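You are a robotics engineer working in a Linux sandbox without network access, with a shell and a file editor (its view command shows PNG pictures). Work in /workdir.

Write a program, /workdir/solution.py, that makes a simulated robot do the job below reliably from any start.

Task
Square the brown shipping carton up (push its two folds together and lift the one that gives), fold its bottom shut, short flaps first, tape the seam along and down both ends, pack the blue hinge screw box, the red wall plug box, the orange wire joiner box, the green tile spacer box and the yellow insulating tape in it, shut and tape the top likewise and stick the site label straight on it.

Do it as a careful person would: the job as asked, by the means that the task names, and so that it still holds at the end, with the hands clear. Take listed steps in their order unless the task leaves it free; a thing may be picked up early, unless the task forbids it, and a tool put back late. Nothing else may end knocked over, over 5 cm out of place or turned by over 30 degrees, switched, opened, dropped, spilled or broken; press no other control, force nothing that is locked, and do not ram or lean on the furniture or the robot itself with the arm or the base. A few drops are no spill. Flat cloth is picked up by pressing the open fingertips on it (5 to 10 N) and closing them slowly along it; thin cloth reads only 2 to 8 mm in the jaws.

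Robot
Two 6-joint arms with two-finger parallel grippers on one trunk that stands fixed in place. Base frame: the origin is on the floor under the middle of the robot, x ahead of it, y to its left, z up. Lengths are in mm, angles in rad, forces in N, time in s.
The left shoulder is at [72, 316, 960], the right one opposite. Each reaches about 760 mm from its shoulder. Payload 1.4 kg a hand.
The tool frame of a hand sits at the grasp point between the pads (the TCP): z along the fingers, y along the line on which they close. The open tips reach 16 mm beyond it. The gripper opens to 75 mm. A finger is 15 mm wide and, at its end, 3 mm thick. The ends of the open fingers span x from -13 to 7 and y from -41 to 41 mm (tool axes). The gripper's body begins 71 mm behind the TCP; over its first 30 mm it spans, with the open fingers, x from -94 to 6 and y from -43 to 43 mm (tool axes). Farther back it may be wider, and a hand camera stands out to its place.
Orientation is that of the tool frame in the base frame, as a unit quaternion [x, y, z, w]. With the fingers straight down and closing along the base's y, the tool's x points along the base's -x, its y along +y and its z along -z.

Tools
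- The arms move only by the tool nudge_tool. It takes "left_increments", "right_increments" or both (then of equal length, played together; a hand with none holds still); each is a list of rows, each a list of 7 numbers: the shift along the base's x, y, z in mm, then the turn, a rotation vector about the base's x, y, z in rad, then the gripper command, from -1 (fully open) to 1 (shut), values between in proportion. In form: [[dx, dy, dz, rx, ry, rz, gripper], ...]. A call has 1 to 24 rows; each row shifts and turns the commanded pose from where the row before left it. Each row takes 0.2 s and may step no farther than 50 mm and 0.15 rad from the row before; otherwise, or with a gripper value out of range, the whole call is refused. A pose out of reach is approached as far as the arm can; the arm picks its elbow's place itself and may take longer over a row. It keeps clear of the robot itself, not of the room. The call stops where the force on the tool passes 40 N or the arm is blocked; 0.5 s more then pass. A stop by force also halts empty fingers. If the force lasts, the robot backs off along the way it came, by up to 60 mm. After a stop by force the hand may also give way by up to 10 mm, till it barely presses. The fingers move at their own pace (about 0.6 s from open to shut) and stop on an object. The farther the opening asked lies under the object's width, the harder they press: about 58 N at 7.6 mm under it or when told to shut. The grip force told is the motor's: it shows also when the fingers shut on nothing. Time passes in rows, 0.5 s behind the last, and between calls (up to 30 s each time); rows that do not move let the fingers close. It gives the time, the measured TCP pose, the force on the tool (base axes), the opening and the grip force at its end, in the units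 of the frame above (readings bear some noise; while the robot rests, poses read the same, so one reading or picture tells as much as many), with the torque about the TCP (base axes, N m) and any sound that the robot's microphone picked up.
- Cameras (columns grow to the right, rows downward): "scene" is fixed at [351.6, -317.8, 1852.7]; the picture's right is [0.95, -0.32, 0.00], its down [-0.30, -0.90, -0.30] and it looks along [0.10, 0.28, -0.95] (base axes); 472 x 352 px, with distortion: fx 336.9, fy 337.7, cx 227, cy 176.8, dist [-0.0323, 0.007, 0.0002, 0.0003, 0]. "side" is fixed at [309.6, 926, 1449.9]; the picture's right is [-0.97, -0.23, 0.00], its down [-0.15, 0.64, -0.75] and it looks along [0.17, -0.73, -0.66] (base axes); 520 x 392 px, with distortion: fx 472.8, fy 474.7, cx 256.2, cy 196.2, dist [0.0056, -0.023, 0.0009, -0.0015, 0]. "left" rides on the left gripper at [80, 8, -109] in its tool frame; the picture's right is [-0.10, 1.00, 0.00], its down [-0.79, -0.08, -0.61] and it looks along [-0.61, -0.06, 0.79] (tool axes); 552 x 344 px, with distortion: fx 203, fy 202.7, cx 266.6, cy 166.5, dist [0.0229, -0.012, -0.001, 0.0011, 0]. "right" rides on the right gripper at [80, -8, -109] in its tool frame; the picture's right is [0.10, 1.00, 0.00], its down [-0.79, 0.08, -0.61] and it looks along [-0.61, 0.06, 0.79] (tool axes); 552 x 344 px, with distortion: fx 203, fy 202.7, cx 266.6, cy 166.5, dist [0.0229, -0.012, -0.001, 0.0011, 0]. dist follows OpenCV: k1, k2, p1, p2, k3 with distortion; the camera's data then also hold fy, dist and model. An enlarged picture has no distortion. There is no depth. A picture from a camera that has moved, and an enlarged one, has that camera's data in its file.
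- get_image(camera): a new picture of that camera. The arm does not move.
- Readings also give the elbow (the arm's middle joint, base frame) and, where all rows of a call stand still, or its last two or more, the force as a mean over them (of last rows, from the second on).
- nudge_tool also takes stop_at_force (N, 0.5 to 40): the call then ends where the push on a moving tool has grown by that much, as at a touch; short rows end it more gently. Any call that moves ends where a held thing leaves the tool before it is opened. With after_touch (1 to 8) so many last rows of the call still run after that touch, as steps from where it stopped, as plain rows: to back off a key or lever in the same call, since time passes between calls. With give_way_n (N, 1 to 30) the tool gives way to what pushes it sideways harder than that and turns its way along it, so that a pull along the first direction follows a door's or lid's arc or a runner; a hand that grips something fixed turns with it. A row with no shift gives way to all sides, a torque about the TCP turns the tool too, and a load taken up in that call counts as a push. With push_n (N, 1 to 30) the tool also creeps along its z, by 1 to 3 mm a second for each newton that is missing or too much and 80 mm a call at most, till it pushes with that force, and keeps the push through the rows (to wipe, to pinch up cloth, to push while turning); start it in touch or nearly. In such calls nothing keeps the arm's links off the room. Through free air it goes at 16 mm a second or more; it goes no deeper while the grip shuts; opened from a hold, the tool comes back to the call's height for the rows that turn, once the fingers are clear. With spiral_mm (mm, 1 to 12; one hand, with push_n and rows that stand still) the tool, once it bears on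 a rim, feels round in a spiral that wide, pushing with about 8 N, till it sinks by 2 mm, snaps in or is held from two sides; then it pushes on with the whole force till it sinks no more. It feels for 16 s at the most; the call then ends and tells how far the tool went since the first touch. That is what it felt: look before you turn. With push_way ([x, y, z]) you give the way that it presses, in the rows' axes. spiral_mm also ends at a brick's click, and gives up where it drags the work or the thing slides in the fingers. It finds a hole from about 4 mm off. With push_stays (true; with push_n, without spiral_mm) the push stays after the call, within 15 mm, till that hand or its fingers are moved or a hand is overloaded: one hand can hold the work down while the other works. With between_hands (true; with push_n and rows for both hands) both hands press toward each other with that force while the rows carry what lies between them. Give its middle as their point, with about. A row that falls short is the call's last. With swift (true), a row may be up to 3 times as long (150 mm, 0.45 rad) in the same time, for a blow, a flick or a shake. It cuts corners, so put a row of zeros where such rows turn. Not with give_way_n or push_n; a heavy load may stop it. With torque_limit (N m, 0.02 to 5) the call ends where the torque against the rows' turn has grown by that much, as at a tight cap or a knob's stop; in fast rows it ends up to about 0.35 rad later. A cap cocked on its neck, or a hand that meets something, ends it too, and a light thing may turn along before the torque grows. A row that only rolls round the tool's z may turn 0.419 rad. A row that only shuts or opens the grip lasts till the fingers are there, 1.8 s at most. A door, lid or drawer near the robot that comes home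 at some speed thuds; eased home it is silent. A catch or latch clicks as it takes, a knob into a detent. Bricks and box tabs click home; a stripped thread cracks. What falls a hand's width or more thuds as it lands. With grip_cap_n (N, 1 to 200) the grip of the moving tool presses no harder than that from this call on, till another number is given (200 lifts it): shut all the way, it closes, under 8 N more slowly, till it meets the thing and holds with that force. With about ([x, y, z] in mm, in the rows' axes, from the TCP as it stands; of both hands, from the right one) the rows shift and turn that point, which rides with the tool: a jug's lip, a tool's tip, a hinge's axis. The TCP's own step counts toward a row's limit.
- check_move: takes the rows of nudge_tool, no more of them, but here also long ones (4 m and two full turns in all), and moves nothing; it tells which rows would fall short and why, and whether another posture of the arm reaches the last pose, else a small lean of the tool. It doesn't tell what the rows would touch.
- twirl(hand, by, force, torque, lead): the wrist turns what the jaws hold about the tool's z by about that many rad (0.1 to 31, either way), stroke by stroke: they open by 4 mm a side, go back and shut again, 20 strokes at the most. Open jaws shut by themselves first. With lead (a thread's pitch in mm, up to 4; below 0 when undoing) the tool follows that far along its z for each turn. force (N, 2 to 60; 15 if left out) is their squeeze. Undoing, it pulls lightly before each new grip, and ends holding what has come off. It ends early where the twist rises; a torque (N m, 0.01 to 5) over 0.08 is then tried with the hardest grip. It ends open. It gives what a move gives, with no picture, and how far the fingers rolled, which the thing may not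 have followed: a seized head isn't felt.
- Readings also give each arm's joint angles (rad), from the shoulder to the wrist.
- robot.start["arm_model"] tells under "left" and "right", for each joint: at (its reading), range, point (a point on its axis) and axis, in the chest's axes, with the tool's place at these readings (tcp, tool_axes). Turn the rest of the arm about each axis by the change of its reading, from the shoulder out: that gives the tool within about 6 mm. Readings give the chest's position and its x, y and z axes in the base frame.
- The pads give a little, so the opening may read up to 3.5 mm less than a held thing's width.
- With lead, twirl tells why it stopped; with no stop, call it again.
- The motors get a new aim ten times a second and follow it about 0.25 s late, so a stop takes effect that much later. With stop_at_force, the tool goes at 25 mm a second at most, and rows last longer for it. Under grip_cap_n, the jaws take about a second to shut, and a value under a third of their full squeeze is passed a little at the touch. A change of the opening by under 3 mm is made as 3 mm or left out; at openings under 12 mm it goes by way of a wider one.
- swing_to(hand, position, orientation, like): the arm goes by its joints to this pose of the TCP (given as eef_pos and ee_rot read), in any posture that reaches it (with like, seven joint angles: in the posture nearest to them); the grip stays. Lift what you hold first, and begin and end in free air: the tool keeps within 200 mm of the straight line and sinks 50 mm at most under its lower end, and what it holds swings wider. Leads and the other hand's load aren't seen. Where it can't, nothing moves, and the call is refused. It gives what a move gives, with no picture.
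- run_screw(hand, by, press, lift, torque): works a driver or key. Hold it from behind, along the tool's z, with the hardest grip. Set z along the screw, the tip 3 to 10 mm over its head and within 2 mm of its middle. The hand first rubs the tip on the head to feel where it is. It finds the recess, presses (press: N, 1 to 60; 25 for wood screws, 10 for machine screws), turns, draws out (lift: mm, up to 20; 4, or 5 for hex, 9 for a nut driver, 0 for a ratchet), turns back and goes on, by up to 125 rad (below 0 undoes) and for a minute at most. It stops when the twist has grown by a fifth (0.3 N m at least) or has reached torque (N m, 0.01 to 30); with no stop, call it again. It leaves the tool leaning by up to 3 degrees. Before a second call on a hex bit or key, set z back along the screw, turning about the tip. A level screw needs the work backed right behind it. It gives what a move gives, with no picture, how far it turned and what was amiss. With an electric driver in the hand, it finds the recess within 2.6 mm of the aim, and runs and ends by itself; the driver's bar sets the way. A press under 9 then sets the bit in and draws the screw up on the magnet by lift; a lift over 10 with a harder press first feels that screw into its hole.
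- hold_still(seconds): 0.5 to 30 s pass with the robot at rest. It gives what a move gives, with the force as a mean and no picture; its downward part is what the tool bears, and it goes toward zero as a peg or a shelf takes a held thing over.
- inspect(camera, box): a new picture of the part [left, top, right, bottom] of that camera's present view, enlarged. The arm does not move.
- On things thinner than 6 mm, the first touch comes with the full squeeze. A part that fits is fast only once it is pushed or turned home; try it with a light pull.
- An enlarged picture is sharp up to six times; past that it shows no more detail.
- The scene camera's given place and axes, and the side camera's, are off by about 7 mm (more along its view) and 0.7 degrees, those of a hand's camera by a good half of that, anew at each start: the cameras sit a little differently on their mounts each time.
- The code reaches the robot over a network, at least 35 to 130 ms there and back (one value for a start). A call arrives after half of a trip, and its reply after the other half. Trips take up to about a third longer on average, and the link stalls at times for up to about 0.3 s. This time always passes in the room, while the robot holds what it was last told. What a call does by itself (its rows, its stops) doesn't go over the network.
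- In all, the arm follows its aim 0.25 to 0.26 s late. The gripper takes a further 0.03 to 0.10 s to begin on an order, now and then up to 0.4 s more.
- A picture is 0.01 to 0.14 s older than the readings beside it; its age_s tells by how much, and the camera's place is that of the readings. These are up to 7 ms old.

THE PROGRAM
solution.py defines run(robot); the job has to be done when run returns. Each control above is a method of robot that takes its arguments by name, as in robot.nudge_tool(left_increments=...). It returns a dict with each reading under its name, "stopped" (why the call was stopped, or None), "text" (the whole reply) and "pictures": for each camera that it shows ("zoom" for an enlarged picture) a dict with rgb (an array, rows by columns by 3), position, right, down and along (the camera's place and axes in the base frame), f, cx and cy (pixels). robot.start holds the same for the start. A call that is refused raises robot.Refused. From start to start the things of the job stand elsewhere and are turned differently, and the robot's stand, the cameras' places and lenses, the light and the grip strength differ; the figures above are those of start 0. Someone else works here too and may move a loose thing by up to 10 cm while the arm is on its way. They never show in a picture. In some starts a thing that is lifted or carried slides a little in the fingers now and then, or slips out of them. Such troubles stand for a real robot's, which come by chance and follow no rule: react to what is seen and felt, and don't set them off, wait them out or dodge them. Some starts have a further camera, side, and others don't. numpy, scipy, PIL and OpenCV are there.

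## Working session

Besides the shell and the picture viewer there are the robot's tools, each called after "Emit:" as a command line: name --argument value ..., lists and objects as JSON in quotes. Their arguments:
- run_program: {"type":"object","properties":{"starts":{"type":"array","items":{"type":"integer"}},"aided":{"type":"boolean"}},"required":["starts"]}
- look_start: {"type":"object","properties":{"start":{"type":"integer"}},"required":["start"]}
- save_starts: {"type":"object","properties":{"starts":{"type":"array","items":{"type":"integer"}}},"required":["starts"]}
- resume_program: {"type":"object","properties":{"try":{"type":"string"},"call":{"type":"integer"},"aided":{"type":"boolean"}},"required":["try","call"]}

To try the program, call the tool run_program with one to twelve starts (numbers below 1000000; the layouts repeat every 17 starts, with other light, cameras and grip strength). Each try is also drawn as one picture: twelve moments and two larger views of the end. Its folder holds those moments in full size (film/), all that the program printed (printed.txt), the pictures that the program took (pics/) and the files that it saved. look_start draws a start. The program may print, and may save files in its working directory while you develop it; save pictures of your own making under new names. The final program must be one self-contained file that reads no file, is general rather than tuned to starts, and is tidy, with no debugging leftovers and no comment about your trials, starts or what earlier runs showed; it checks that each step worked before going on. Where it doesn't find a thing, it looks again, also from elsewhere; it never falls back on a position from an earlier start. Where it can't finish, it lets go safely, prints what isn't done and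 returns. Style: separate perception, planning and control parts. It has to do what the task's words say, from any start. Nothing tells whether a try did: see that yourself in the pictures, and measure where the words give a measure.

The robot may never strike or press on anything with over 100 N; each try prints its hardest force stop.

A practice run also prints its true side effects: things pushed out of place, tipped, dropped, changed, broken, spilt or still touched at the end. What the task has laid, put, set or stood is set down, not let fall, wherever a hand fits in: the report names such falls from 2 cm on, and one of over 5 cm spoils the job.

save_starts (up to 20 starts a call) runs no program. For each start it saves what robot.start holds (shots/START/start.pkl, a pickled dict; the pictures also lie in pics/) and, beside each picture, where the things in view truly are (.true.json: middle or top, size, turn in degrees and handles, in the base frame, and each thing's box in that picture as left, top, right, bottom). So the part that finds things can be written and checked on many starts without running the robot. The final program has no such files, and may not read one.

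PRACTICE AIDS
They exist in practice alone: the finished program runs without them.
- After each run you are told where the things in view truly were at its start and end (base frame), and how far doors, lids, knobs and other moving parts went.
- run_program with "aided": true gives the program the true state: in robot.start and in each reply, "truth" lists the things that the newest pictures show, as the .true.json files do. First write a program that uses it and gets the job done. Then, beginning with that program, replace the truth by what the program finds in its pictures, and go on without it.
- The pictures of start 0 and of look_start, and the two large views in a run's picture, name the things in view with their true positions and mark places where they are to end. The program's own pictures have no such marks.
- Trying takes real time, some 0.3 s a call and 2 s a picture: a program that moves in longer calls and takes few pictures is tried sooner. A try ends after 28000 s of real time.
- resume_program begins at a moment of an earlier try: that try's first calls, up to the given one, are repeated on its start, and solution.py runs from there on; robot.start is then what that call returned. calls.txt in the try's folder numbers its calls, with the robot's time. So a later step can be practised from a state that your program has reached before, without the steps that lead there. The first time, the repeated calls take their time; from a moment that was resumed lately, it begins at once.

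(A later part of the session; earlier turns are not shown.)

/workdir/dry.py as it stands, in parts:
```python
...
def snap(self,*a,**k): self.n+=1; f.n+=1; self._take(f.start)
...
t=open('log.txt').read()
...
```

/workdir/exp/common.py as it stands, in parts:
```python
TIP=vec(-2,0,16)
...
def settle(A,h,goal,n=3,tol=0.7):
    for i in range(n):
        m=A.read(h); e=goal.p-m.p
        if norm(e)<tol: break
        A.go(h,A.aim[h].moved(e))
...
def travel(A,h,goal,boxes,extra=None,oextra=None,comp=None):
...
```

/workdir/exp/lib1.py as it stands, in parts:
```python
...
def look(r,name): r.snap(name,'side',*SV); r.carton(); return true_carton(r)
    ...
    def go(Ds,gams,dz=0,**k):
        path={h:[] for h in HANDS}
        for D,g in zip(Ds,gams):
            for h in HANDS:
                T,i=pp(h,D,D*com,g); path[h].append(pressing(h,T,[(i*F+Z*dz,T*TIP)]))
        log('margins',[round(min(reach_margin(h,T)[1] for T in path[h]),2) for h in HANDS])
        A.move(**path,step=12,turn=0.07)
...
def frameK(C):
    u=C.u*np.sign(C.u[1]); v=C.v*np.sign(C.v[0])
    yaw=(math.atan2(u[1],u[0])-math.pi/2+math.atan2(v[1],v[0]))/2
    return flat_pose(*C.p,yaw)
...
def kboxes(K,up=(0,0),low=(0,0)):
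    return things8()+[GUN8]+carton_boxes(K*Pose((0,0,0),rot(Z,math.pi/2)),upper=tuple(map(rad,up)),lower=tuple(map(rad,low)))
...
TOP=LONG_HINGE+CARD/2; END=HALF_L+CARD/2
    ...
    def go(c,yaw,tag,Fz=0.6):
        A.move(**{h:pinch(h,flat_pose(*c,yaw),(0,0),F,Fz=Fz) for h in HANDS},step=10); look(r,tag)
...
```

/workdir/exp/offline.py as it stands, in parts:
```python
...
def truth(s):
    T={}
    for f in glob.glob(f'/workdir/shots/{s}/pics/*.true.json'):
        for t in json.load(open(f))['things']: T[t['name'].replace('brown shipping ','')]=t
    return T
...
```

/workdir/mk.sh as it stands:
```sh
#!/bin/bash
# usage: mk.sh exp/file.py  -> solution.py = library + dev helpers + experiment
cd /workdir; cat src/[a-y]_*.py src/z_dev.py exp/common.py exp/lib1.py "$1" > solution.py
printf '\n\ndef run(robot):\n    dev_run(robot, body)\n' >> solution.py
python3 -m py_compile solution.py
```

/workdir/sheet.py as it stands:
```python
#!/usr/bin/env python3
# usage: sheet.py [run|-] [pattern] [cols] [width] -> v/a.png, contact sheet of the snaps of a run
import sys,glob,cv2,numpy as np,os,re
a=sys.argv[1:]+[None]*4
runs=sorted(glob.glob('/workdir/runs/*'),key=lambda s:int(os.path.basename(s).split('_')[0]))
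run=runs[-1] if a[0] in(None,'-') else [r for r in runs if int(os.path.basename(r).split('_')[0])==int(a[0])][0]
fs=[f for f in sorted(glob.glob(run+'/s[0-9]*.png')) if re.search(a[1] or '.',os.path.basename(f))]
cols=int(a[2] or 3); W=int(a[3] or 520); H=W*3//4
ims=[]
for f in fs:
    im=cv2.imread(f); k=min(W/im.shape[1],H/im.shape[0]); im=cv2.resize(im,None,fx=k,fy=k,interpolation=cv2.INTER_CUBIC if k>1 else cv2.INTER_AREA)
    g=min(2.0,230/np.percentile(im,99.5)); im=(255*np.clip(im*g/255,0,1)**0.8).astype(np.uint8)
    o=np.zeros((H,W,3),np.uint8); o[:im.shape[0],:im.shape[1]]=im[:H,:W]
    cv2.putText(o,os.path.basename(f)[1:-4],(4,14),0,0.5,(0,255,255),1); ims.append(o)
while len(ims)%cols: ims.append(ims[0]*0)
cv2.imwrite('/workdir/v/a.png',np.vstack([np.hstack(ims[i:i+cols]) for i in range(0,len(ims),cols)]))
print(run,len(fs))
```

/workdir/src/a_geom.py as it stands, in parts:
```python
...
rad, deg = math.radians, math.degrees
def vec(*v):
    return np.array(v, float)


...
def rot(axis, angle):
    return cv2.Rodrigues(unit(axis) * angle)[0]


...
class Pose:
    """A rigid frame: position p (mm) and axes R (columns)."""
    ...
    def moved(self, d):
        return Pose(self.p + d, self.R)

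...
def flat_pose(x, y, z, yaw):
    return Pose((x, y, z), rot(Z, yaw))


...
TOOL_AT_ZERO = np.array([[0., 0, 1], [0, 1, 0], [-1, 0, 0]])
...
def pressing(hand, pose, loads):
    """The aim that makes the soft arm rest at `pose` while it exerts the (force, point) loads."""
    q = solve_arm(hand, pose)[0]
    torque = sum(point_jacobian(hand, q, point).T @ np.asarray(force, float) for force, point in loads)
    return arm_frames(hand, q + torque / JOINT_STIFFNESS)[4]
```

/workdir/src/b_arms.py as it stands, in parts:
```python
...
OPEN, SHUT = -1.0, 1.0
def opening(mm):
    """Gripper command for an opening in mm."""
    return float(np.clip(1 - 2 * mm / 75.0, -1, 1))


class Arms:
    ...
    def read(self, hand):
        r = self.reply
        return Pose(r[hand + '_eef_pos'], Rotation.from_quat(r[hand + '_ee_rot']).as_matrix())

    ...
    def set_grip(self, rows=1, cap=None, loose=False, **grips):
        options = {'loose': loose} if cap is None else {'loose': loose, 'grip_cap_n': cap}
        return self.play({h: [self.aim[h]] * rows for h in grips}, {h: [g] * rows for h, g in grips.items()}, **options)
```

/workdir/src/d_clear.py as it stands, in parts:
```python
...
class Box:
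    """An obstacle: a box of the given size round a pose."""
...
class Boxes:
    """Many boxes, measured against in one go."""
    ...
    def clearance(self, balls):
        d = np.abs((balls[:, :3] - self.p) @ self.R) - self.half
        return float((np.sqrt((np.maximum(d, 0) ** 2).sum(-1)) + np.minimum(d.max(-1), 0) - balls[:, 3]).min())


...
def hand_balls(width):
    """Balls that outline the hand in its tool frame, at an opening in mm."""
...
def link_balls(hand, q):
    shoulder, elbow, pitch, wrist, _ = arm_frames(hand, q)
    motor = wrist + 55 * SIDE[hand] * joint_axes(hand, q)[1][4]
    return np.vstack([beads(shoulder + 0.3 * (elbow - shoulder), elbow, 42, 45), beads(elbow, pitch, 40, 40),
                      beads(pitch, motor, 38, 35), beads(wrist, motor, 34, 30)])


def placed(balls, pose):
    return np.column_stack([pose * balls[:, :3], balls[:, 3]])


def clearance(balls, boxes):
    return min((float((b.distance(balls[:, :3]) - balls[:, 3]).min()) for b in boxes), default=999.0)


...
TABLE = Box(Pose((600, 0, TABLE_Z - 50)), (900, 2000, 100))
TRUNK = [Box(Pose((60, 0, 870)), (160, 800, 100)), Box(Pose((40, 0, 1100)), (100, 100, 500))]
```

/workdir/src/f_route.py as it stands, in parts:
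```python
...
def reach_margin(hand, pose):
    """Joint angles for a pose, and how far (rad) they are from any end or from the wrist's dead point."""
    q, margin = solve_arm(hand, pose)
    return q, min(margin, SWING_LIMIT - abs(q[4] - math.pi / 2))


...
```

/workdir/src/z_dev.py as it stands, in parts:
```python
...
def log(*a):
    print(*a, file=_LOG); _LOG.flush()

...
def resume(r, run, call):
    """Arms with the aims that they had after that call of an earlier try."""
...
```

View /workdir/v/a.png

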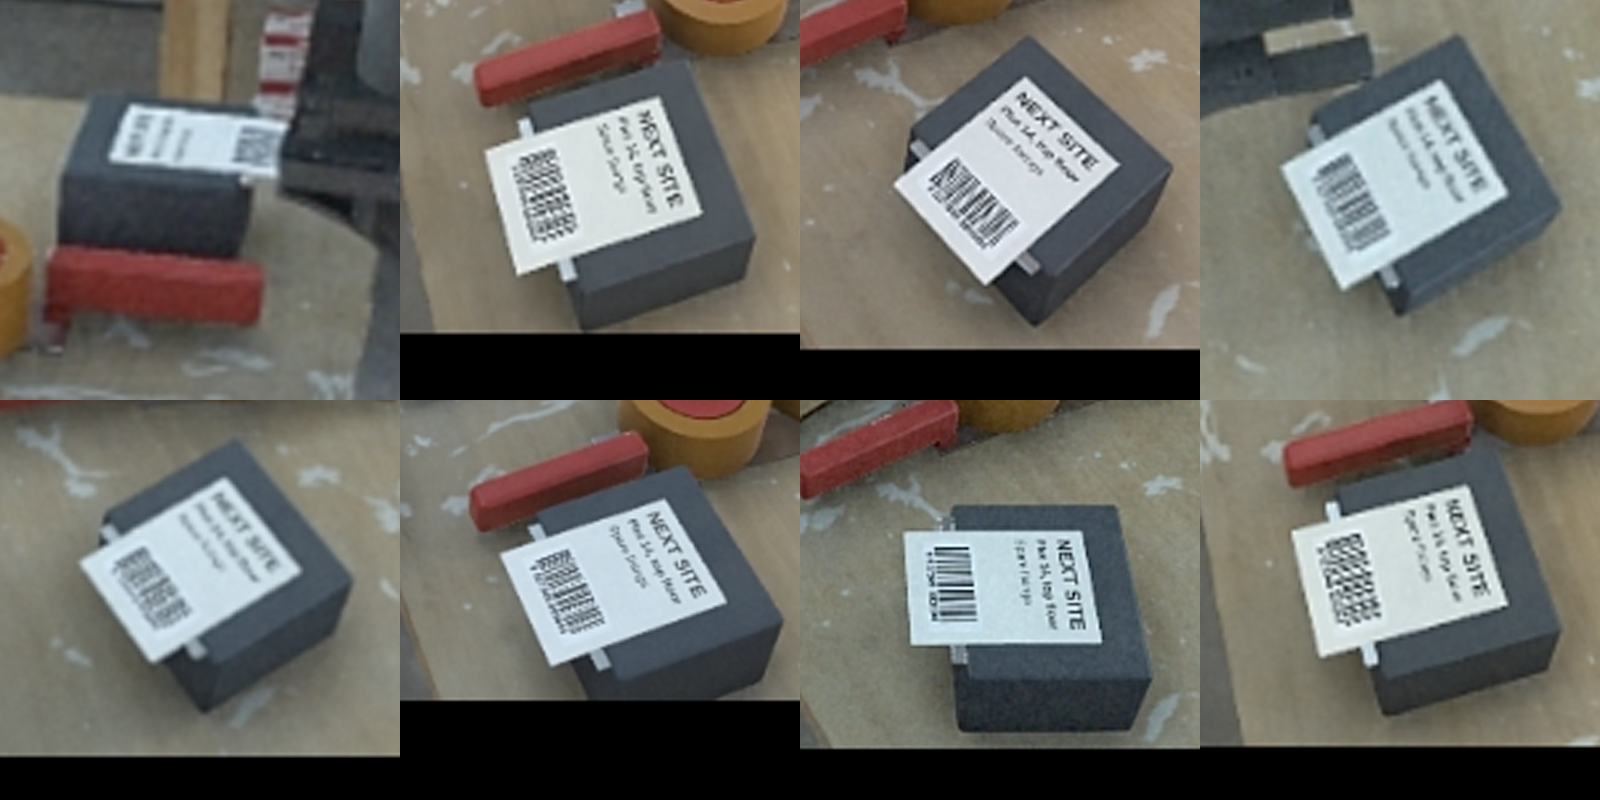

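```bash
cd /workdir && cat > /tmp/t.py <<'E'
exec(open('exp/offline.py').read())
import itertools
def fwd(pitch,az=0): return rot(Z,rad(az))@rot(Y,rad(pitch))@TOOL_AT_ZERO
def ev(T,boxes,w):
    q,m=reach_margin('right',T)
    if m<0.1: return None
    c=boxes.clearance(np.vstack([placed(hand_balls(w),T),link_balls('right',q)]))
    return m,c
B=Boxes(TRUNK+[TABLE])
for s in range(17):
    T=truth(s).get('site label')
    if not T: print(s,'none'); continue
    L=flat_pose(*T['centre'],rad(T['yaw']+90)); out=[]
    for roll in(90,-90):
      for al in(-40,-20,0,20):
        for p in range(10,75,5):
            R=fwd(p,al)@rot(Z,rad(roll)); P=L*Pose(vec(-42,0,0)-R@vec(-3,0,16),R)
            e=[ev(x,B,30) for x in(P,P.moved(-P.R[:,2]*30))]
            if all(e) and min(x[1] for x in e)>12: out.append('%d'%p); break
        else: out.append('--')
      out.append('|')
    print(s,T['centre'][:2],T['yaw']+90,*out)
K=flat_pose(435,-20,793,0); B=Boxes(TRUNK+[TABLE]+[Box(K,(177,247,105))])
for xl in(-45,45):
 for roll in(90,-90):
  for al in(-40,-20,0,20):
    out=[]
    for p in(20,30,40,50):
        R=fwd(p,90+al)@rot(Z,rad(roll)); P=K*Pose(vec(xl,-42,62)-R@vec(-3,0,16),R); e=ev(P,B,4)
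        out.append('%.2f/%.0f'%e if e else '--')
    print(xl,roll,al,*out)
E
python3 /tmp/t.py
```

```text
0 [440.0, -415.0] 0.0 40 40 30 10 | 20 35 40 -- |
1 [390.0, -465.0] 0.0 45 40 20 15 | 40 45 -- -- |
2 [363.0, -529.0] 6.0 35 20 15 10 | 40 -- -- -- |
3 [512.0, -556.0] -39.0 -- 15 20 20 | 10 10 20 20 |
4 [426.0, -443.0] 18.0 35 25 10 15 | 40 35 -- -- |
5 [290.0, -515.0] 0.0 50 50 55 15 | 55 -- -- -- |
6 [334.0, -505.0] -23.0 65 50 40 45 | 50 45 50 -- |
7 [349.0, -523.0] -14.0 45 40 25 15 | 35 45 -- -- |
8 [390.0, -515.0] 0.0 40 30 10 15 | 35 40 -- -- |
9 [450.0, -507.0] 12.0 30 15 10 15 | 25 30 -- -- |
10 [373.0, -533.0] -25.0 -- 40 35 15 | 20 35 40 -- |
11 [340.0, -515.0] 0.0 45 30 40 15 | 45 45 -- -- |
12 [490.0, -396.0] 9.0 25 25 20 10 | 20 25 25 -- |
13 [290.0, -515.0] 0.0 50 50 55 15 | 55 -- -- -- |
14 [353.0, -528.0] -30.0 -- 45 40 20 | 15 40 45 -- |
15 [403.0, -553.0] -19.0 30 35 20 10 | 20 30 35 -- |
16 [440.0, -465.0] 0.0 35 35 20 10 | 25 35 30 -- |
-45 90 -40 0.34/5 0.45/6 0.58/7 0.74/7
-45 90 -20 0.54/5 0.66/6 0.80/7 0.94/7
-45 90 0 0.29/5 0.46/6 0.63/7 0.81/7
-45 90 20 0.27/1 0.43/6 0.53/7 0.55/7
-45 -90 -40 0.17/5 0.31/6 0.34/7 0.33/7
-45 -90 -20 0.12/5 -- -- --
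-45 -90 0 -- -- -- --
-45 -90 20 -- -- -- --
45 90 -40 0.60/1 0.83/6 0.90/7 0.94/7
45 90 -20 0.50/5 0.62/6 0.77/7 0.91/7
45 90 0 0.27/5 0.44/6 0.62/7 0.69/7
45 90 20 -- -- -- --
45 -90 -40 0.33/1 0.28/6 0.23/7 0.20/7
45 -90 -20 -- -- -- --
45 -90 0 -- -- -- --
45 -90 20 -- -- -- --
```

```bash
cd /workdir && cat > exp/l1.py <<'E'
def lab(r,tag,at,size=300):
    r.snap(tag,'side',at,size); t=r.truth.get('site label'); log('LABEL',tag,r.n-t['n'],{k:v for k,v in t.items() if k not in('name','n','box')})
def body(r):
    A=resume(r,52,281)
    K=frameK(look(r,'a')); boxes=kboxes(K,(90,90))
    r.snap('board','scene',(830,-100,790),330)
    L=flat_pose(390,-515,815,0)
    def g(x=-42,z=0,p=18,al=20,back=0):
        R=fwd(p,al)@rot(Z,rad(90)); return L*Pose(vec(x,0,z)-R@vec(-3,0,16+back),R)
    A.set_grip(right=opening(30))
    travel(A,'right',g(back=35),boxes); settle(A,'right',g(back=35)); r.snap('pre','right')
    A.go('right',A.aim['right'].moved(g().p-g(back=35).p),step=10); r.snap('in','right'); lab(r,'in',L.p)
    A.set_grip(right=SHUT,cap=20,rows=4); r.snap('grip','right'); lab(r,'grip',L.p)
    for z in (20,45,75,110):
        A.go('right',g(x=-42,z=z),step=8); lab(r,'up%d'%z,L.p+Z*z/2)
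    r.snap('held','right')
E
./mk.sh exp/l1.py && ./dry.py 52 281
```

```text
dry done at 302 t 404
```

Emit:
resume_program --try "052_start8" --call 281 --aided true

```text
start 8: the program ran to its end; ended at 412 s after 25 calls; force stops 0; side effects: px label is still touched; picture: runs/053_start8/film.png
truly, at the start (base frame, mm): brown shipping carton middle [470.0, 0.0, 742.0], turned -90.0 degrees; blue hinge screw box middle [334.0, 324.0, 759.0], turned 128.0 degrees; brown shipping carton inside top [425.0, 0.0, 828.0], turned -90.0 degrees; red wall plug box middle [338.0, 191.0, 760.0], turned 36.0 degrees; orange wire joiner box middle [647.0, 234.0, 758.0], turned 154.0 degrees; green tile spacer box middle [455.0, 246.0, 757.0], turned -9.0 degrees; yellow insulating tape middle [480.0, 332.0, 749.0], turned 23.0 degrees; site label middle [390.0, -515.0, 815.0], turned -90.0 degrees; brown shipping carton back bottom flap middle [376.0, -170.0, 752.0], turned to 0.0 degrees (shut 90.0, open 0.0); brown shipping carton front bottom flap middle [376.0, 0.0, 742.0], turned to 0.0 degrees (shut 90.0, open 0.0); brown shipping carton back wall middle [470.0, -170.0, 752.0], turned to 178.0 degrees (shut 90.0, open 0.0); brown shipping carton left bottom flap middle [380.0, 35.0, 749.0], turned to 0.0 degrees (shut 90.0, open 0.0); brown shipping carton left wall middle [470.0, 35.0, 749.0], turned to 2.0 degrees (shut 90.0, open 0.0); brown shipping carton back top flap middle [564.0, -170.0, 752.0], turned to 0.0 degrees (shut 90.0, open 0.0); brown shipping carton right top flap middle [560.0, -205.0, 745.0], turned to -0.0 degrees (shut 90.0, open 0.0); brown shipping carton left top flap middle [560.0, 35.0, 749.0], turned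 to 0.0 degrees (shut 90.0, open 0.0)
truly, at the end (base frame, mm): brown shipping carton middle [354.0, -23.0, 876.0], turned -90.0 degrees; blue hinge screw box middle [334.0, 324.0, 759.0], turned 128.0 degrees; brown shipping carton inside top [441.0, -22.0, 921.0], turned -90.0 degrees; red wall plug box middle [337.0, 193.0, 760.0], turned 35.0 degrees; orange wire joiner box middle [647.0, 234.0, 758.0], turned 154.0 degrees; green tile spacer box middle [455.0, 246.0, 757.0], turned -9.0 degrees; yellow insulating tape middle [480.0, 332.0, 749.0], turned 23.0 degrees; site label middle [382.0, -517.0, 901.0], turned -88.0 degrees; brown shipping carton left wall middle [440.0, 96.0, 876.0], turned to 87.7 degrees (shut 90.0, open 0.0); brown shipping carton left bottom flap middle [439.0, 53.0, 923.0], turned to 90.0 degrees (shut 90.0, open 0.0); label feeder middle [416.0, -515.0, 777.0], turned -90.0 degrees; brown shipping carton left top flap middle [440.0, 96.0, 787.0], turned to -0.0 degrees (shut 90.0, open 0.0); brown shipping carton front bottom flap middle [397.0, -23.0, 927.0], turned to 90.2 degrees (shut 90.0, open 0.0); brown shipping carton back bottom flap middle [485.0, -29.0, 927.0], turned to 90.2 degrees (shut 90.0, open 0.0); brown shipping carton back wall middle [528.0, -28.0, 876.0], turned to 92.3 degrees (shut 90.0, open 0.0); red tape gun middle [491.0, -388.0, 769.0], turned -1.0 degrees
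truly, parts that move: brown shipping carton back bottom flap turns from 90 (shut) to 0 (open) degrees: 0 at the start, 0 to 90.2 on the way, 90.2 at the end; brown shipping carton front bottom flap turns from 90 (shut) to 0 (open) degrees: 0 at the start, 0 to 90.2 on the way, 90.2 at the end; brown shipping carton back wall turns from 90 (shut) to 0 (open) degrees: 178 at the start, 92.3 to 178 on the way, 92.3 at the end; brown shipping carton left bottom flap turns from 90 (shut) to 0 (open) degrees: 0 at the start, 0 to 90 on the way, 90 at the end; brown shipping carton left wall turns from 90 (shut) to 0 (open) degrees: 2 at the start, 2 to 87.7 on the way, 87.7 at the end; brown shipping carton back top flap turns from 90 (shut) to 0 (open) degrees: 0 at the start, 0 to 0 on the way, 0 at the end; brown shipping carton right top flap turns from 90 (shut) to 0 (open) degrees: -0 at the start, -0 to -0 on the way, -0 at the end; brown shipping carton left top flap turns from 90 (shut) to 0 (open) degrees: 0 at the start, 0 to 0 on the way, -0 at the end
```

```bash
cd /workdir && ./lg | cut -c1-230; ./sheet.py - 'board|pre|in|grip|up|held' 4 500
```

```text
CARTON carton [354.0, -23.0, 876.0] yaw -90.0 tilt 90 bbf=90.2 bw=92.3 fbf=90.2 lbf=90 ltf=-0 lw=87.7
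TRUE carton shear -2 [439.9 -25.6 876.1] x [1.2 100. 0.2] z [-0.3 0.2 -100. ] n 7 res 1.6
 #286 t392 nudge L [444.6 189.4 982.1] F[-0.7 0.4 -0.6] w60.0 R [361.3 -400.9 866.3] F[-0.3 0. -0.5] w29.5
 travel right clear 52 -> 26 margin 0.21
 #287 t397 nudge L [444.7 189.5 982.1] F[-0.6 0.2 -0.8] w60.0 R [299.3 -529.6 832.9] F[-0.6 0.5 2.1] w29.5
 #288 t398 nudge L [444.7 189.4 982.2] F[-0.3 -0.7 -0.6] w60.0 R [301.5 -530.9 829.2] F[-0.6 -0.6 -0.1] w29.5
 #289 t399 nudge L [444.7 189.4 982.2] F[-0.8 1.8 -0.8] w60.0 R [301. -527.2 828.2] F[-0.3 -0.3 0.2] w29.5
 #290 t400 nudge L [444.7 189.4 982.2] F[-0.3 0.7 -1. ] w60.0 R [301.2 -526.8 829.7] F[0.1 0.6 0.2] w29.5
 #292 t402 nudge L [444.7 189.4 982.2] F[0.4 0.8 0. ] w60.0 R [332.9 -517.9 821.8] F[-0.8 0. -0.6] w29.5
LABEL in 0 {'centre': [390.0, -515.0, 815.0], 'size': [76.0, 114.0, 0.0], 'yaw': -90.0, 'tilt': 0, 'foot_top_z': [814.0, 816.0]}
 #295 t405 nudge L [444.7 189.4 982.2] F[-0.5 0.2 -0.3] w60.0 R [334.6 -516.2 827.4] F[-0.1 -0.8 0.5] w0.4
LABEL grip 0 {'centre': [391.0, -514.0, 822.0], 'size': [76.0, 114.0, 0.0], 'yaw': -89.0, 'tilt': 4, 'foot_top_z': [815.0, 830.0]}
 #298 t406 nudge L [444.7 189.4 982.2] F[-0.6 -0.2 -0.4] w60.0 R [331.7 -515.9 838.4] F[0.1 0.5 -2.6] w0.4
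LABEL up20 0 {'centre': [388.0, -513.0, 828.0], 'size': [76.0, 114.0, 0.0], 'yaw': -88.0, 'tilt': 13, 'foot_top_z': [815.0, 842.0]}
 #300 t408 nudge L [444.7 189.5 982.2] F[-0.9 0. -0.4] w60.0 R [331.2 -516.4 863.7] F[1.1 0.6 -0.7] w0.4
LABEL up45 0 {'centre': [384.0, -516.0, 841.0], 'size': [76.0, 114.0, 0.0], 'yaw': -88.0, 'tilt': 27, 'foot_top_z': [815.0, 867.0]}
 #302 t410 nudge L [444.7 189.4 982.2] F[-0.5 0. -0.2] w60.0 R [331.2 -515.5 892.2] F[0.5 0.4 -0.8] w0.4
LABEL up75 0 {'centre': [382.0, -515.0, 866.0], 'size': [76.0, 114.0, 0.0], 'yaw': -88.0, 'tilt': 31, 'foot_top_z': [836.0, 895.0]}
 #304 t412 nudge L [444.7 189.4 982.2] F[-0.6 1. -0.9] w60.0 R [331.5 -516. 927.3] F[0.4 -1.8 -0.5] w0.4
LABEL up110 0 {'centre': [382.0, -517.0, 901.0], 'size': [76.0, 114.0, 0.0], 'yaw': -88.0, 'tilt': 32, 'foot_top_z': [871.0, 930.0]}
/workdir/runs/053_start8 11
```

View /workdir/v/a.png

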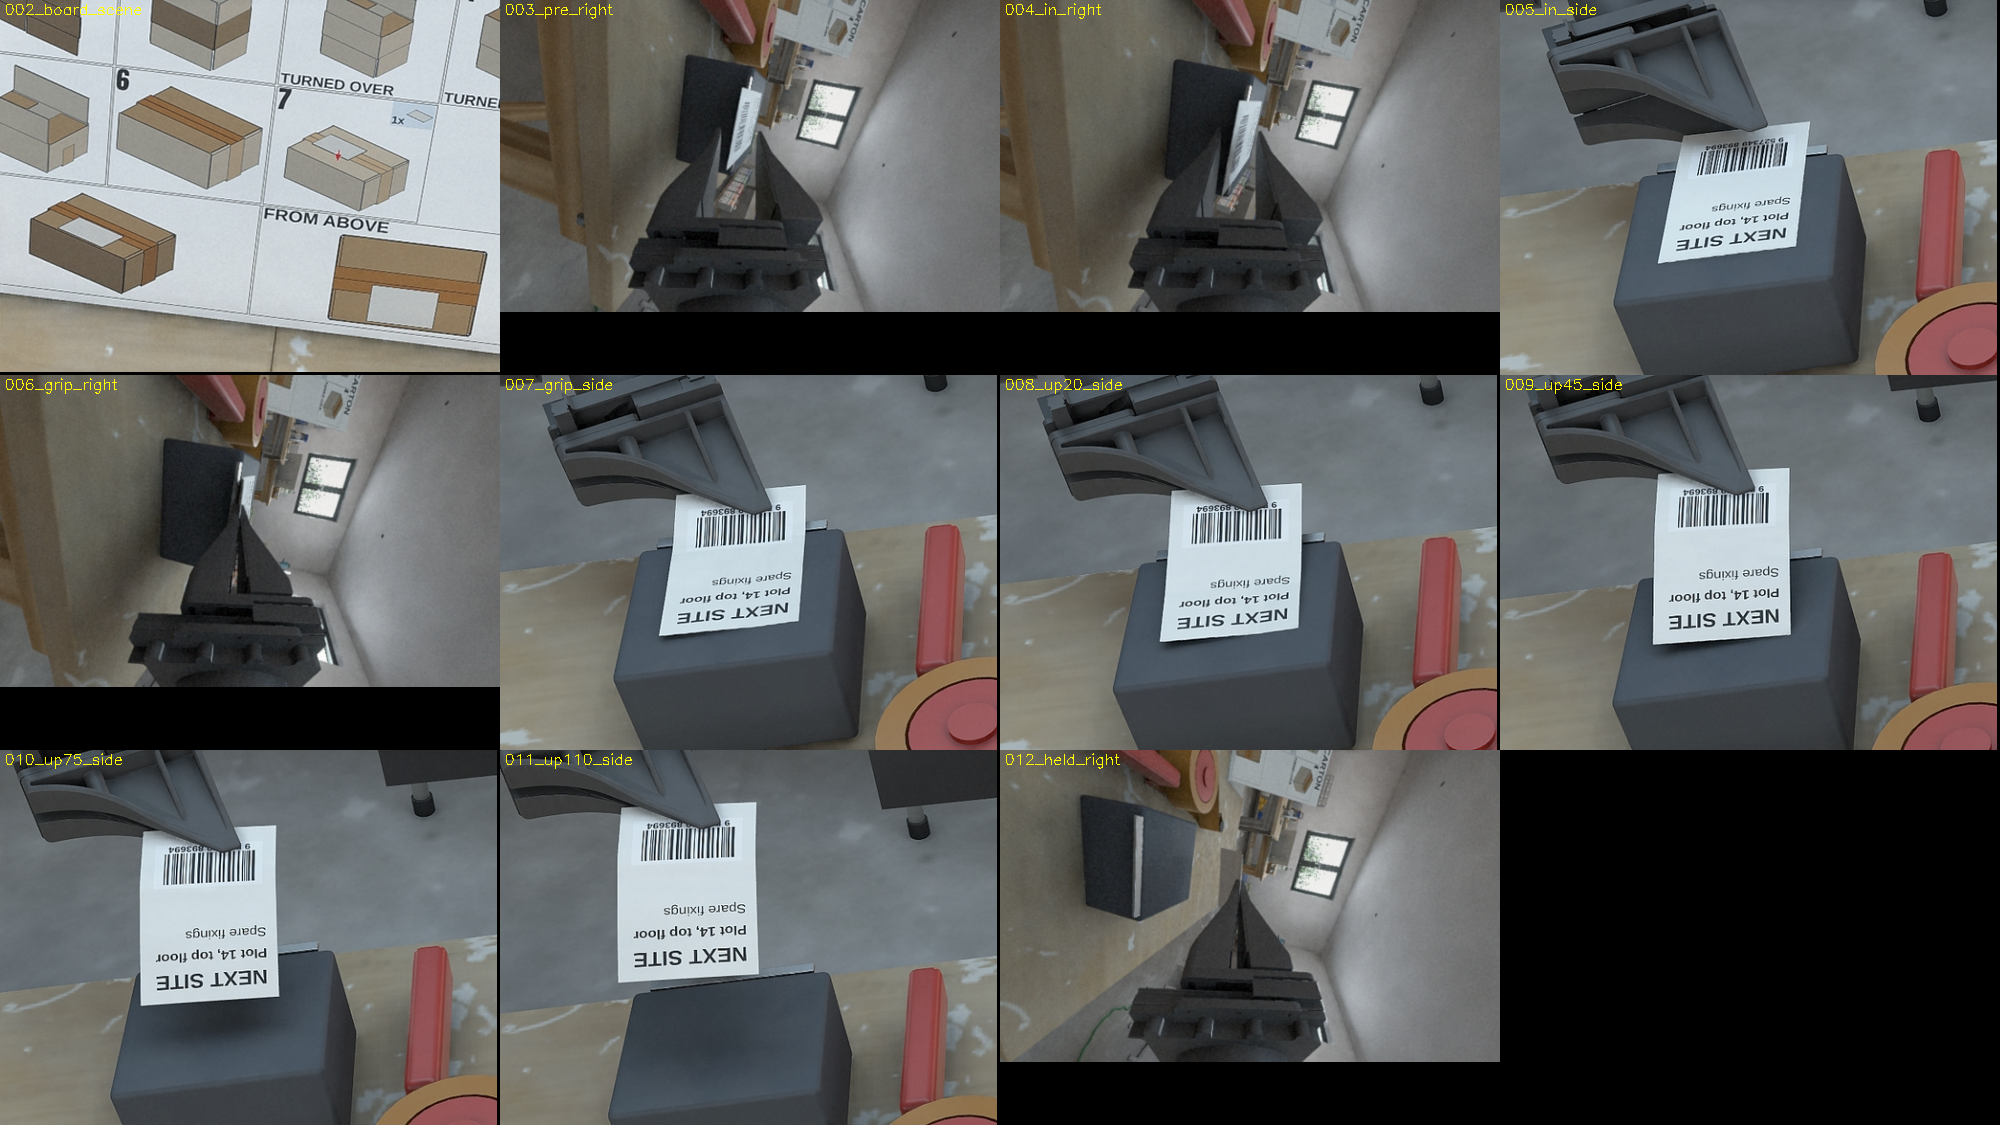

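```bash
cd /workdir && cat > exp/l2.py <<'E'
def lab(r,tag,at,size=260):
    r.snap(tag,'side',at,size); t=r.truth.get('site label'); log('LABEL',tag,r.n-t['n'],{k:v for k,v in t.items() if k not in('name','n','box','size')})
def body(r):
    A=resume(r,53,306)
    K=frameK(look(r,'a')); boxes=kboxes(K,(90,90))
    L=K*flat_pose(-44,0,TOP,rad(90)); log(L.p)
    def g(x=-42,z=0,p=20,al=20,F=0):
        R=fwd(p,al)@rot(Z,rad(90)); T=L*Pose(vec(x,0,z)-R@vec(-3,0,16),R); return pressing('right',T,[(-Z*F,T*TIP)])
    travel(A,'right',g(x=-30,z=75),boxes); settle(A,'right',g(x=-30,z=75)); lab(r,'over',L.p)
    for x,z in ((-30,55),(-35,38),(-40,20)):
        A.go('right',g(x,z),step=8); lab(r,'z%d'%z,L.p)
    A.go('right',g(-42,5,F=1.5),step=8); lab(r,'down',L.p)
    A.set_grip(right=opening(14),rows=3,loose=True); lab(r,'open',L.p)
    A.go('right',g(-75,12),step=6,loose=True); lab(r,'out',L.p)
    A.go('right',g(-100,40),step=10,loose=True); lab(r,'away',L.p)
    A.set_grip(right=SHUT)
    def t(x,y,z,F=0):
        R=fwd(35,20)@rot(Z,rad(90)); T=L*Pose(vec(x,y,z)-R@vec(-3,0,16),R); return pressing('right',T,[(-Z*F,T*TIP)])
    for x in (30,-5,-45):
        A.go('right',[t(x,0,25),t(x,0,2,6),t(x,0,2,6),t(x,0,25)],step=15); lab(r,'p%d'%x,L.p)
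E
./mk.sh exp/l2.py && ./dry.py 53 306; tail -3 runs/053_start8/calls.txt
```

```text
Blocked: out of reach right [ 397.5  -70.  1009.6] -0.08
dry done at 307 t 412
Traceback (most recent call last):
  File "solution.py", line 559, in dev_run
    body(spy)
    ~~~~^^^^^
  File "solution.py", line 915, in body
    travel(A,'right',g(x=-30,z=75),boxes); settle(A,'right',g(x=-30,z=75)); lab(r,'over',L.p)
    ~~~~~~^^^^^^^^^^^^^^^^^^^^^^^^^^^^^^^
  File "solution.py", line 627, in travel
    if m<0: raise Blocked('out of reach %s %s %.2f'%(h,goal.p,m))
            ^^^^^^^^^^^^^^^^^^^^^^^^^^^^^^^^^^^^^^^^^^^^^^^^^^^^^
Blocked: out of reach right [ 397.5  -70.  1009.6] -0.08


304 411.5 s nudge_tool
305 411.7 s inspect
306 411.8 s get_image
```

Emit:
resume_program --try "053_start8" --call 306 --aided true

```text
start 8: the program ran to its end; ended at 412 s after 2 calls; force stops 0; side effects: px label is still touched; picture: runs/054_start8/film.png
truly, at the start (base frame, mm): brown shipping carton middle [470.0, 0.0, 742.0], turned -90.0 degrees; blue hinge screw box middle [334.0, 324.0, 759.0], turned 128.0 degrees; brown shipping carton inside top [425.0, 0.0, 828.0], turned -90.0 degrees; red wall plug box middle [338.0, 191.0, 760.0], turned 36.0 degrees; orange wire joiner box middle [647.0, 234.0, 758.0], turned 154.0 degrees; green tile spacer box middle [455.0, 246.0, 757.0], turned -9.0 degrees; yellow insulating tape middle [480.0, 332.0, 749.0], turned 23.0 degrees; site label middle [390.0, -515.0, 815.0], turned -90.0 degrees; brown shipping carton back bottom flap middle [376.0, -170.0, 752.0], turned to 0.0 degrees (shut 90.0, open 0.0); brown shipping carton front bottom flap middle [376.0, 0.0, 742.0], turned to 0.0 degrees (shut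 90.0, open 0.0); brown shipping carton back wall middle [470.0, -170.0, 752.0], turned to 178.0 degrees (shut 90.0, open 0.0); brown shipping carton left bottom flap middle [380.0, 35.0, 749.0], turned to 0.0 degrees (shut 90.0, open 0.0); brown shipping carton left wall middle [470.0, 35.0, 749.0], turned to 2.0 degrees (shut 90.0, open 0.0); brown shipping carton back top flap middle [564.0, -170.0, 752.0], turned to 0.0 degrees (shut 90.0, open 0.0); brown shipping carton right top flap middle [560.0, -205.0, 745.0], turned to -0.0 degrees (shut 90.0, open 0.0); brown shipping carton left top flap middle [560.0, 35.0, 749.0], turned to 0.0 degrees (shut 90.0, open 0.0)
truly, at the end (base frame, mm): brown shipping carton middle [354.0, -23.0, 876.0], turned -90.0 degrees; blue hinge screw box middle [334.0, 324.0, 759.0], turned 128.0 degrees; brown shipping carton inside top [441.0, -22.0, 921.0], turned -90.0 degrees; red wall plug box middle [337.0, 193.0, 760.0], turned 35.0 degrees; orange wire joiner box middle [647.0, 234.0, 758.0], turned 154.0 degrees; green tile spacer box middle [455.0, 246.0, 757.0], turned -9.0 degrees; yellow insulating tape middle [480.0, 332.0, 749.0], turned 23.0 degrees; site label middle [382.0, -517.0, 901.0], turned -88.0 degrees; brown shipping carton left wall middle [440.0, 96.0, 876.0], turned to 87.7 degrees (shut 90.0, open 0.0); brown shipping carton left bottom flap middle [439.0, 53.0, 923.0], turned to 90.0 degrees (shut 90.0, open 0.0); label feeder middle [416.0, -515.0, 777.0], turned -90.0 degrees; brown shipping carton left top flap middle [440.0, 96.0, 787.0], turned to -0.0 degrees (shut 90.0, open 0.0); brown shipping carton front bottom flap middle [397.0, -23.0, 927.0], turned to 90.2 degrees (shut 90.0,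 open 0.0); brown shipping carton back bottom flap middle [485.0, -29.0, 927.0], turned to 90.2 degrees (shut 90.0, open 0.0); brown shipping carton back wall middle [528.0, -28.0, 876.0], turned to 92.3 degrees (shut 90.0, open 0.0); red tape gun middle [491.0, -388.0, 769.0], turned -1.0 degrees
truly, parts that move: brown shipping carton back bottom flap turns from 90 (shut) to 0 (open) degrees: 0 at the start, 0 to 90.2 on the way, 90.2 at the end; brown shipping carton front bottom flap turns from 90 (shut) to 0 (open) degrees: 0 at the start, 0 to 90.2 on the way, 90.2 at the end; brown shipping carton back wall turns from 90 (shut) to 0 (open) degrees: 178 at the start, 92.3 to 178 on the way, 92.3 at the end; brown shipping carton left bottom flap turns from 90 (shut) to 0 (open) degrees: 0 at the start, 0 to 90 on the way, 90 at the end; brown shipping carton left wall turns from 90 (shut) to 0 (open) degrees: 2 at the start, 2 to 87.7 on the way, 87.7 at the end; brown shipping carton back top flap turns from 90 (shut) to 0 (open) degrees: 0 at the start, 0 to 0 on the way, 0 at the end; brown shipping carton right top flap turns from 90 (shut) to 0 (open) degrees: -0 at the start, -0 to -0 on the way, -0 at the end; brown shipping carton left top flap turns from 90 (shut) to 0 (open) degrees: 0 at the start, 0 to 0 on the way, -0 at the end
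<run_path>.Blocked: out of reach right [ 397.8  -70.3 1009.3] -0.09
```

```bash
cd /workdir && sed -i 's/L=K\*flat_pose(-44,0,TOP,rad(90))/L=K*flat_pose(-25,0,TOP,rad(65))/' exp/l2.py && ./mk.sh exp/l2.py && ./dry.py 53 306
```

```text
dry done at 331 t 434
```

Emit:
resume_program --try "053_start8" --call 306 --aided true

```text
start 8: the program ran to its end; ended at 441 s after 28 calls; force stops 0; side effects: px label is still touched; picture: runs/055_start8/film.png
truly, at the start (base frame, mm): brown shipping carton middle [470.0, 0.0, 742.0], turned -90.0 degrees; blue hinge screw box middle [334.0, 324.0, 759.0], turned 128.0 degrees; brown shipping carton inside top [425.0, 0.0, 828.0], turned -90.0 degrees; red wall plug box middle [338.0, 191.0, 760.0], turned 36.0 degrees; orange wire joiner box middle [647.0, 234.0, 758.0], turned 154.0 degrees; green tile spacer box middle [455.0, 246.0, 757.0], turned -9.0 degrees; yellow insulating tape middle [480.0, 332.0, 749.0], turned 23.0 degrees; site label middle [390.0, -515.0, 815.0], turned -90.0 degrees; brown shipping carton back bottom flap middle [376.0, -170.0, 752.0], turned to 0.0 degrees (shut 90.0, open 0.0); brown shipping carton front bottom flap middle [376.0, 0.0, 742.0], turned to 0.0 degrees (shut 90.0, open 0.0); brown shipping carton back wall middle [470.0, -170.0, 752.0], turned to 178.0 degrees (shut 90.0, open 0.0); brown shipping carton left bottom flap middle [380.0, 35.0, 749.0], turned to 0.0 degrees (shut 90.0, open 0.0); brown shipping carton left wall middle [470.0, 35.0, 749.0], turned to 2.0 degrees (shut 90.0, open 0.0); brown shipping carton back top flap middle [564.0, -170.0, 752.0], turned to 0.0 degrees (shut 90.0, open 0.0); brown shipping carton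 right top flap middle [560.0, -205.0, 745.0], turned to -0.0 degrees (shut 90.0, open 0.0); brown shipping carton left top flap middle [560.0, 35.0, 749.0], turned to 0.0 degrees (shut 90.0, open 0.0)
truly, at the end (base frame, mm): brown shipping carton middle [337.0, -65.0, 876.0], turned -80.0 degrees; blue hinge screw box middle [334.0, 324.0, 759.0], turned 128.0 degrees; brown shipping carton inside top [423.0, -50.0, 921.0], turned -80.0 degrees; red wall plug box middle [337.0, 193.0, 760.0], turned 35.0 degrees; orange wire joiner box middle [647.0, 234.0, 758.0], turned 154.0 degrees; green tile spacer box middle [455.0, 246.0, 757.0], turned -9.0 degrees; yellow insulating tape middle [480.0, 332.0, 749.0], turned 23.0 degrees; site label middle [417.0, -37.0, 947.0], turned -18.0 degrees; brown shipping carton front bottom flap middle [380.0, -57.0, 927.0], turned to 90.2 degrees (shut 90.0, open 0.0); brown shipping carton right bottom flap middle [438.0, -131.0, 923.0], turned to 89.9 degrees (shut 90.0, open 0.0); brown shipping carton back bottom flap middle [467.0, -49.0, 927.0], turned to 90.1 degrees (shut 90.0, open 0.0); brown shipping carton left bottom flap middle [408.0, 24.0, 923.0], turned to 89.9 degrees (shut 90.0, open 0.0); brown shipping carton right wall middle [444.0, -174.0, 876.0], turned to 87.7 degrees (shut 90.0, open 0.0); brown shipping carton back wall middle [509.0, -42.0, 876.0], turned to 92.3 degrees (shut 90.0, open 0.0); brown shipping carton left wall middle [403.0, 67.0, 876.0], turned to 87.7 degrees (shut 90.0, open 0.0); brown shipping carton front top flap middle [338.0, -65.0, 783.0], turned to 1.9 degrees (shut 90.0, open 0.0)
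truly, parts that move: brown shipping carton back bottom flap turns from 90 (shut) to 0 (open) degrees: 0 at the start, 0 to 90.2 on the way, 90.1 at the end; brown shipping carton front bottom flap turns from 90 (shut) to 0 (open) degrees: 0 at the start, 0 to 90.2 on the way, 90.2 at the end; brown shipping carton back wall turns from 90 (shut) to 0 (open) degrees: 178 at the start, 92.3 to 178 on the way, 92.3 at the end; brown shipping carton left bottom flap turns from 90 (shut) to 0 (open) degrees: 0 at the start, 0 to 90 on the way, 89.9 at the end; brown shipping carton left wall turns from 90 (shut) to 0 (open) degrees: 2 at the start, 2 to 87.7 on the way, 87.7 at the end; brown shipping carton back top flap turns from 90 (shut) to 0 (open) degrees: 0 at the start, 0 to 0 on the way, 0 at the end; brown shipping carton right top flap turns from 90 (shut) to 0 (open) degrees: -0 at the start, -0 to -0 on the way, 0 at the end; brown shipping carton left top flap turns from 90 (shut) to 0 (open) degrees: 0 at the start, 0 to 0 on the way, -0 at the end
```

```bash
cd /workdir && ./lg | sed 's/L \[[^R]*R/R/' | cut -c1-200; ./sheet.py - 'over|z[0-9]|down|open|out|away|_p' 4 500
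```

```text
CARTON carton [354.0, -23.0, 876.0] yaw -90.0 tilt 90 bbf=90.2 bw=92.3 fbf=90.2 lbf=90 ltf=-0 lw=87.7
TRUE carton shear -2 [439.9 -25.6 876.1] x [1.2 100. 0.2] z [-0.3 0.2 -100. ] n 7 res 1.6
[414.9 -25.3 928.8]
 travel right clear 70 -> 68 margin 0.35
 #309 t416 nudge R [394.9 -68.6 1006.4] F[0.5 0.5 -0.4] w0.4
 #310 t416 nudge R [397.5 -66.7 1011.6] F[-1.2 0.6 0.6] w0.4
 #311 t417 nudge R [397.7 -66.6 1011.5] F[-0.1 -0.3 0.4] w0.4
 #312 t418 nudge R [398.8 -67.1 1010.3] F[3. -0.7 1.1] w0.4
LABEL over 0 {'centre': [420.0, -55.0, 971.0], 'yaw': -24.0, 'tilt': 78, 'foot_top_z': [929.0, 1013.0]}
 #314 t420 nudge R [397. -66.8 991.9] F[2.1 -0.9 -0.6] w0.4
LABEL z55 0 {'centre': [421.0, -49.0, 962.0], 'yaw': -24.0, 'tilt': 56, 'foot_top_z': [929.0, 995.0]}
 #316 t421 nudge R [393.9 -71.7 975. ] F[-0.6 0.2 0.9] w0.4
LABEL z38 0 {'centre': [417.0, -48.0, 954.0], 'yaw': -23.0, 'tilt': 39, 'foot_top_z': [929.0, 978.0]}
 #318 t422 nudge R [392.1 -75.3 956.9] F[0.2 -0.6 0.7] w0.4
LABEL z20 0 {'centre': [416.0, -48.0, 945.0], 'yaw': -23.0, 'tilt': 20, 'foot_top_z': [929.0, 960.0]}
 #320 t424 nudge R [392.6 -76.9 947.3] F[0.3 -0.1 3.7] w0.4
LABEL down 0 {'centre': [416.0, -49.0, 940.0], 'yaw': -23.0, 'tilt': 11, 'foot_top_z': [929.0, 952.0]}
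 #322 t425 nudge R [392.2 -76.8 946.7] F[0.8 -0.5 3.6] w14.1
LABEL open 0 {'centre': [415.0, -51.0, 941.0], 'yaw': -23.0, 'tilt': 9, 'foot_top_z': [929.0, 954.0]}
 #324 t427 nudge R [378.6 -105.8 946.9] F[1.2 0.3 0.9] w14.3
LABEL out 0 {'centre': [408.0, -61.0, 936.0], 'yaw': -22.0, 'tilt': 8, 'foot_top_z': [929.0, 943.0]}
 #326 t429 nudge R [364.1 -130.2 969.4] F[0.3 0.9 -2.6] w14.4
LABEL away 0 {'centre': [393.0, -89.0, 947.0], 'yaw': -23.0, 'tilt': 37, 'foot_top_z': [929.0, 966.0]}
 #328 t430 nudge R [362.7 -129.5 972. ] F[-0.3 0.4 -0.2] w0.4
 #329 t435 nudge R [421.9 -12.9 959.4] F[-0.5 0.4 0.7] w0.4
LABEL p30 0 {'centre': [451.0, 28.0, 946.0], 'yaw': -18.0, 'tilt': 12, 'foot_top_z': [928.0, 963.0]}
 #331 t438 nudge R [406.5 -43.9 960.2] F[-1.4 -0.7 0. ] w0.4
LABEL p-5 0 {'centre': [435.0, -3.0, 947.0], 'yaw': -18.0, 'tilt': 14, 'foot_top_z': [929.0, 965.0]}
 #333 t441 nudge R [388.6 -79.1 960.2] F[-0.4 0.3 -0.2] w0.4
LABEL p-45 0 {'centre': [417.0, -37.0, 947.0], 'yaw': -18.0, 'tilt': 14, 'foot_top_z': [929.0, 965.0]}
/workdir/runs/055_start8 11
```

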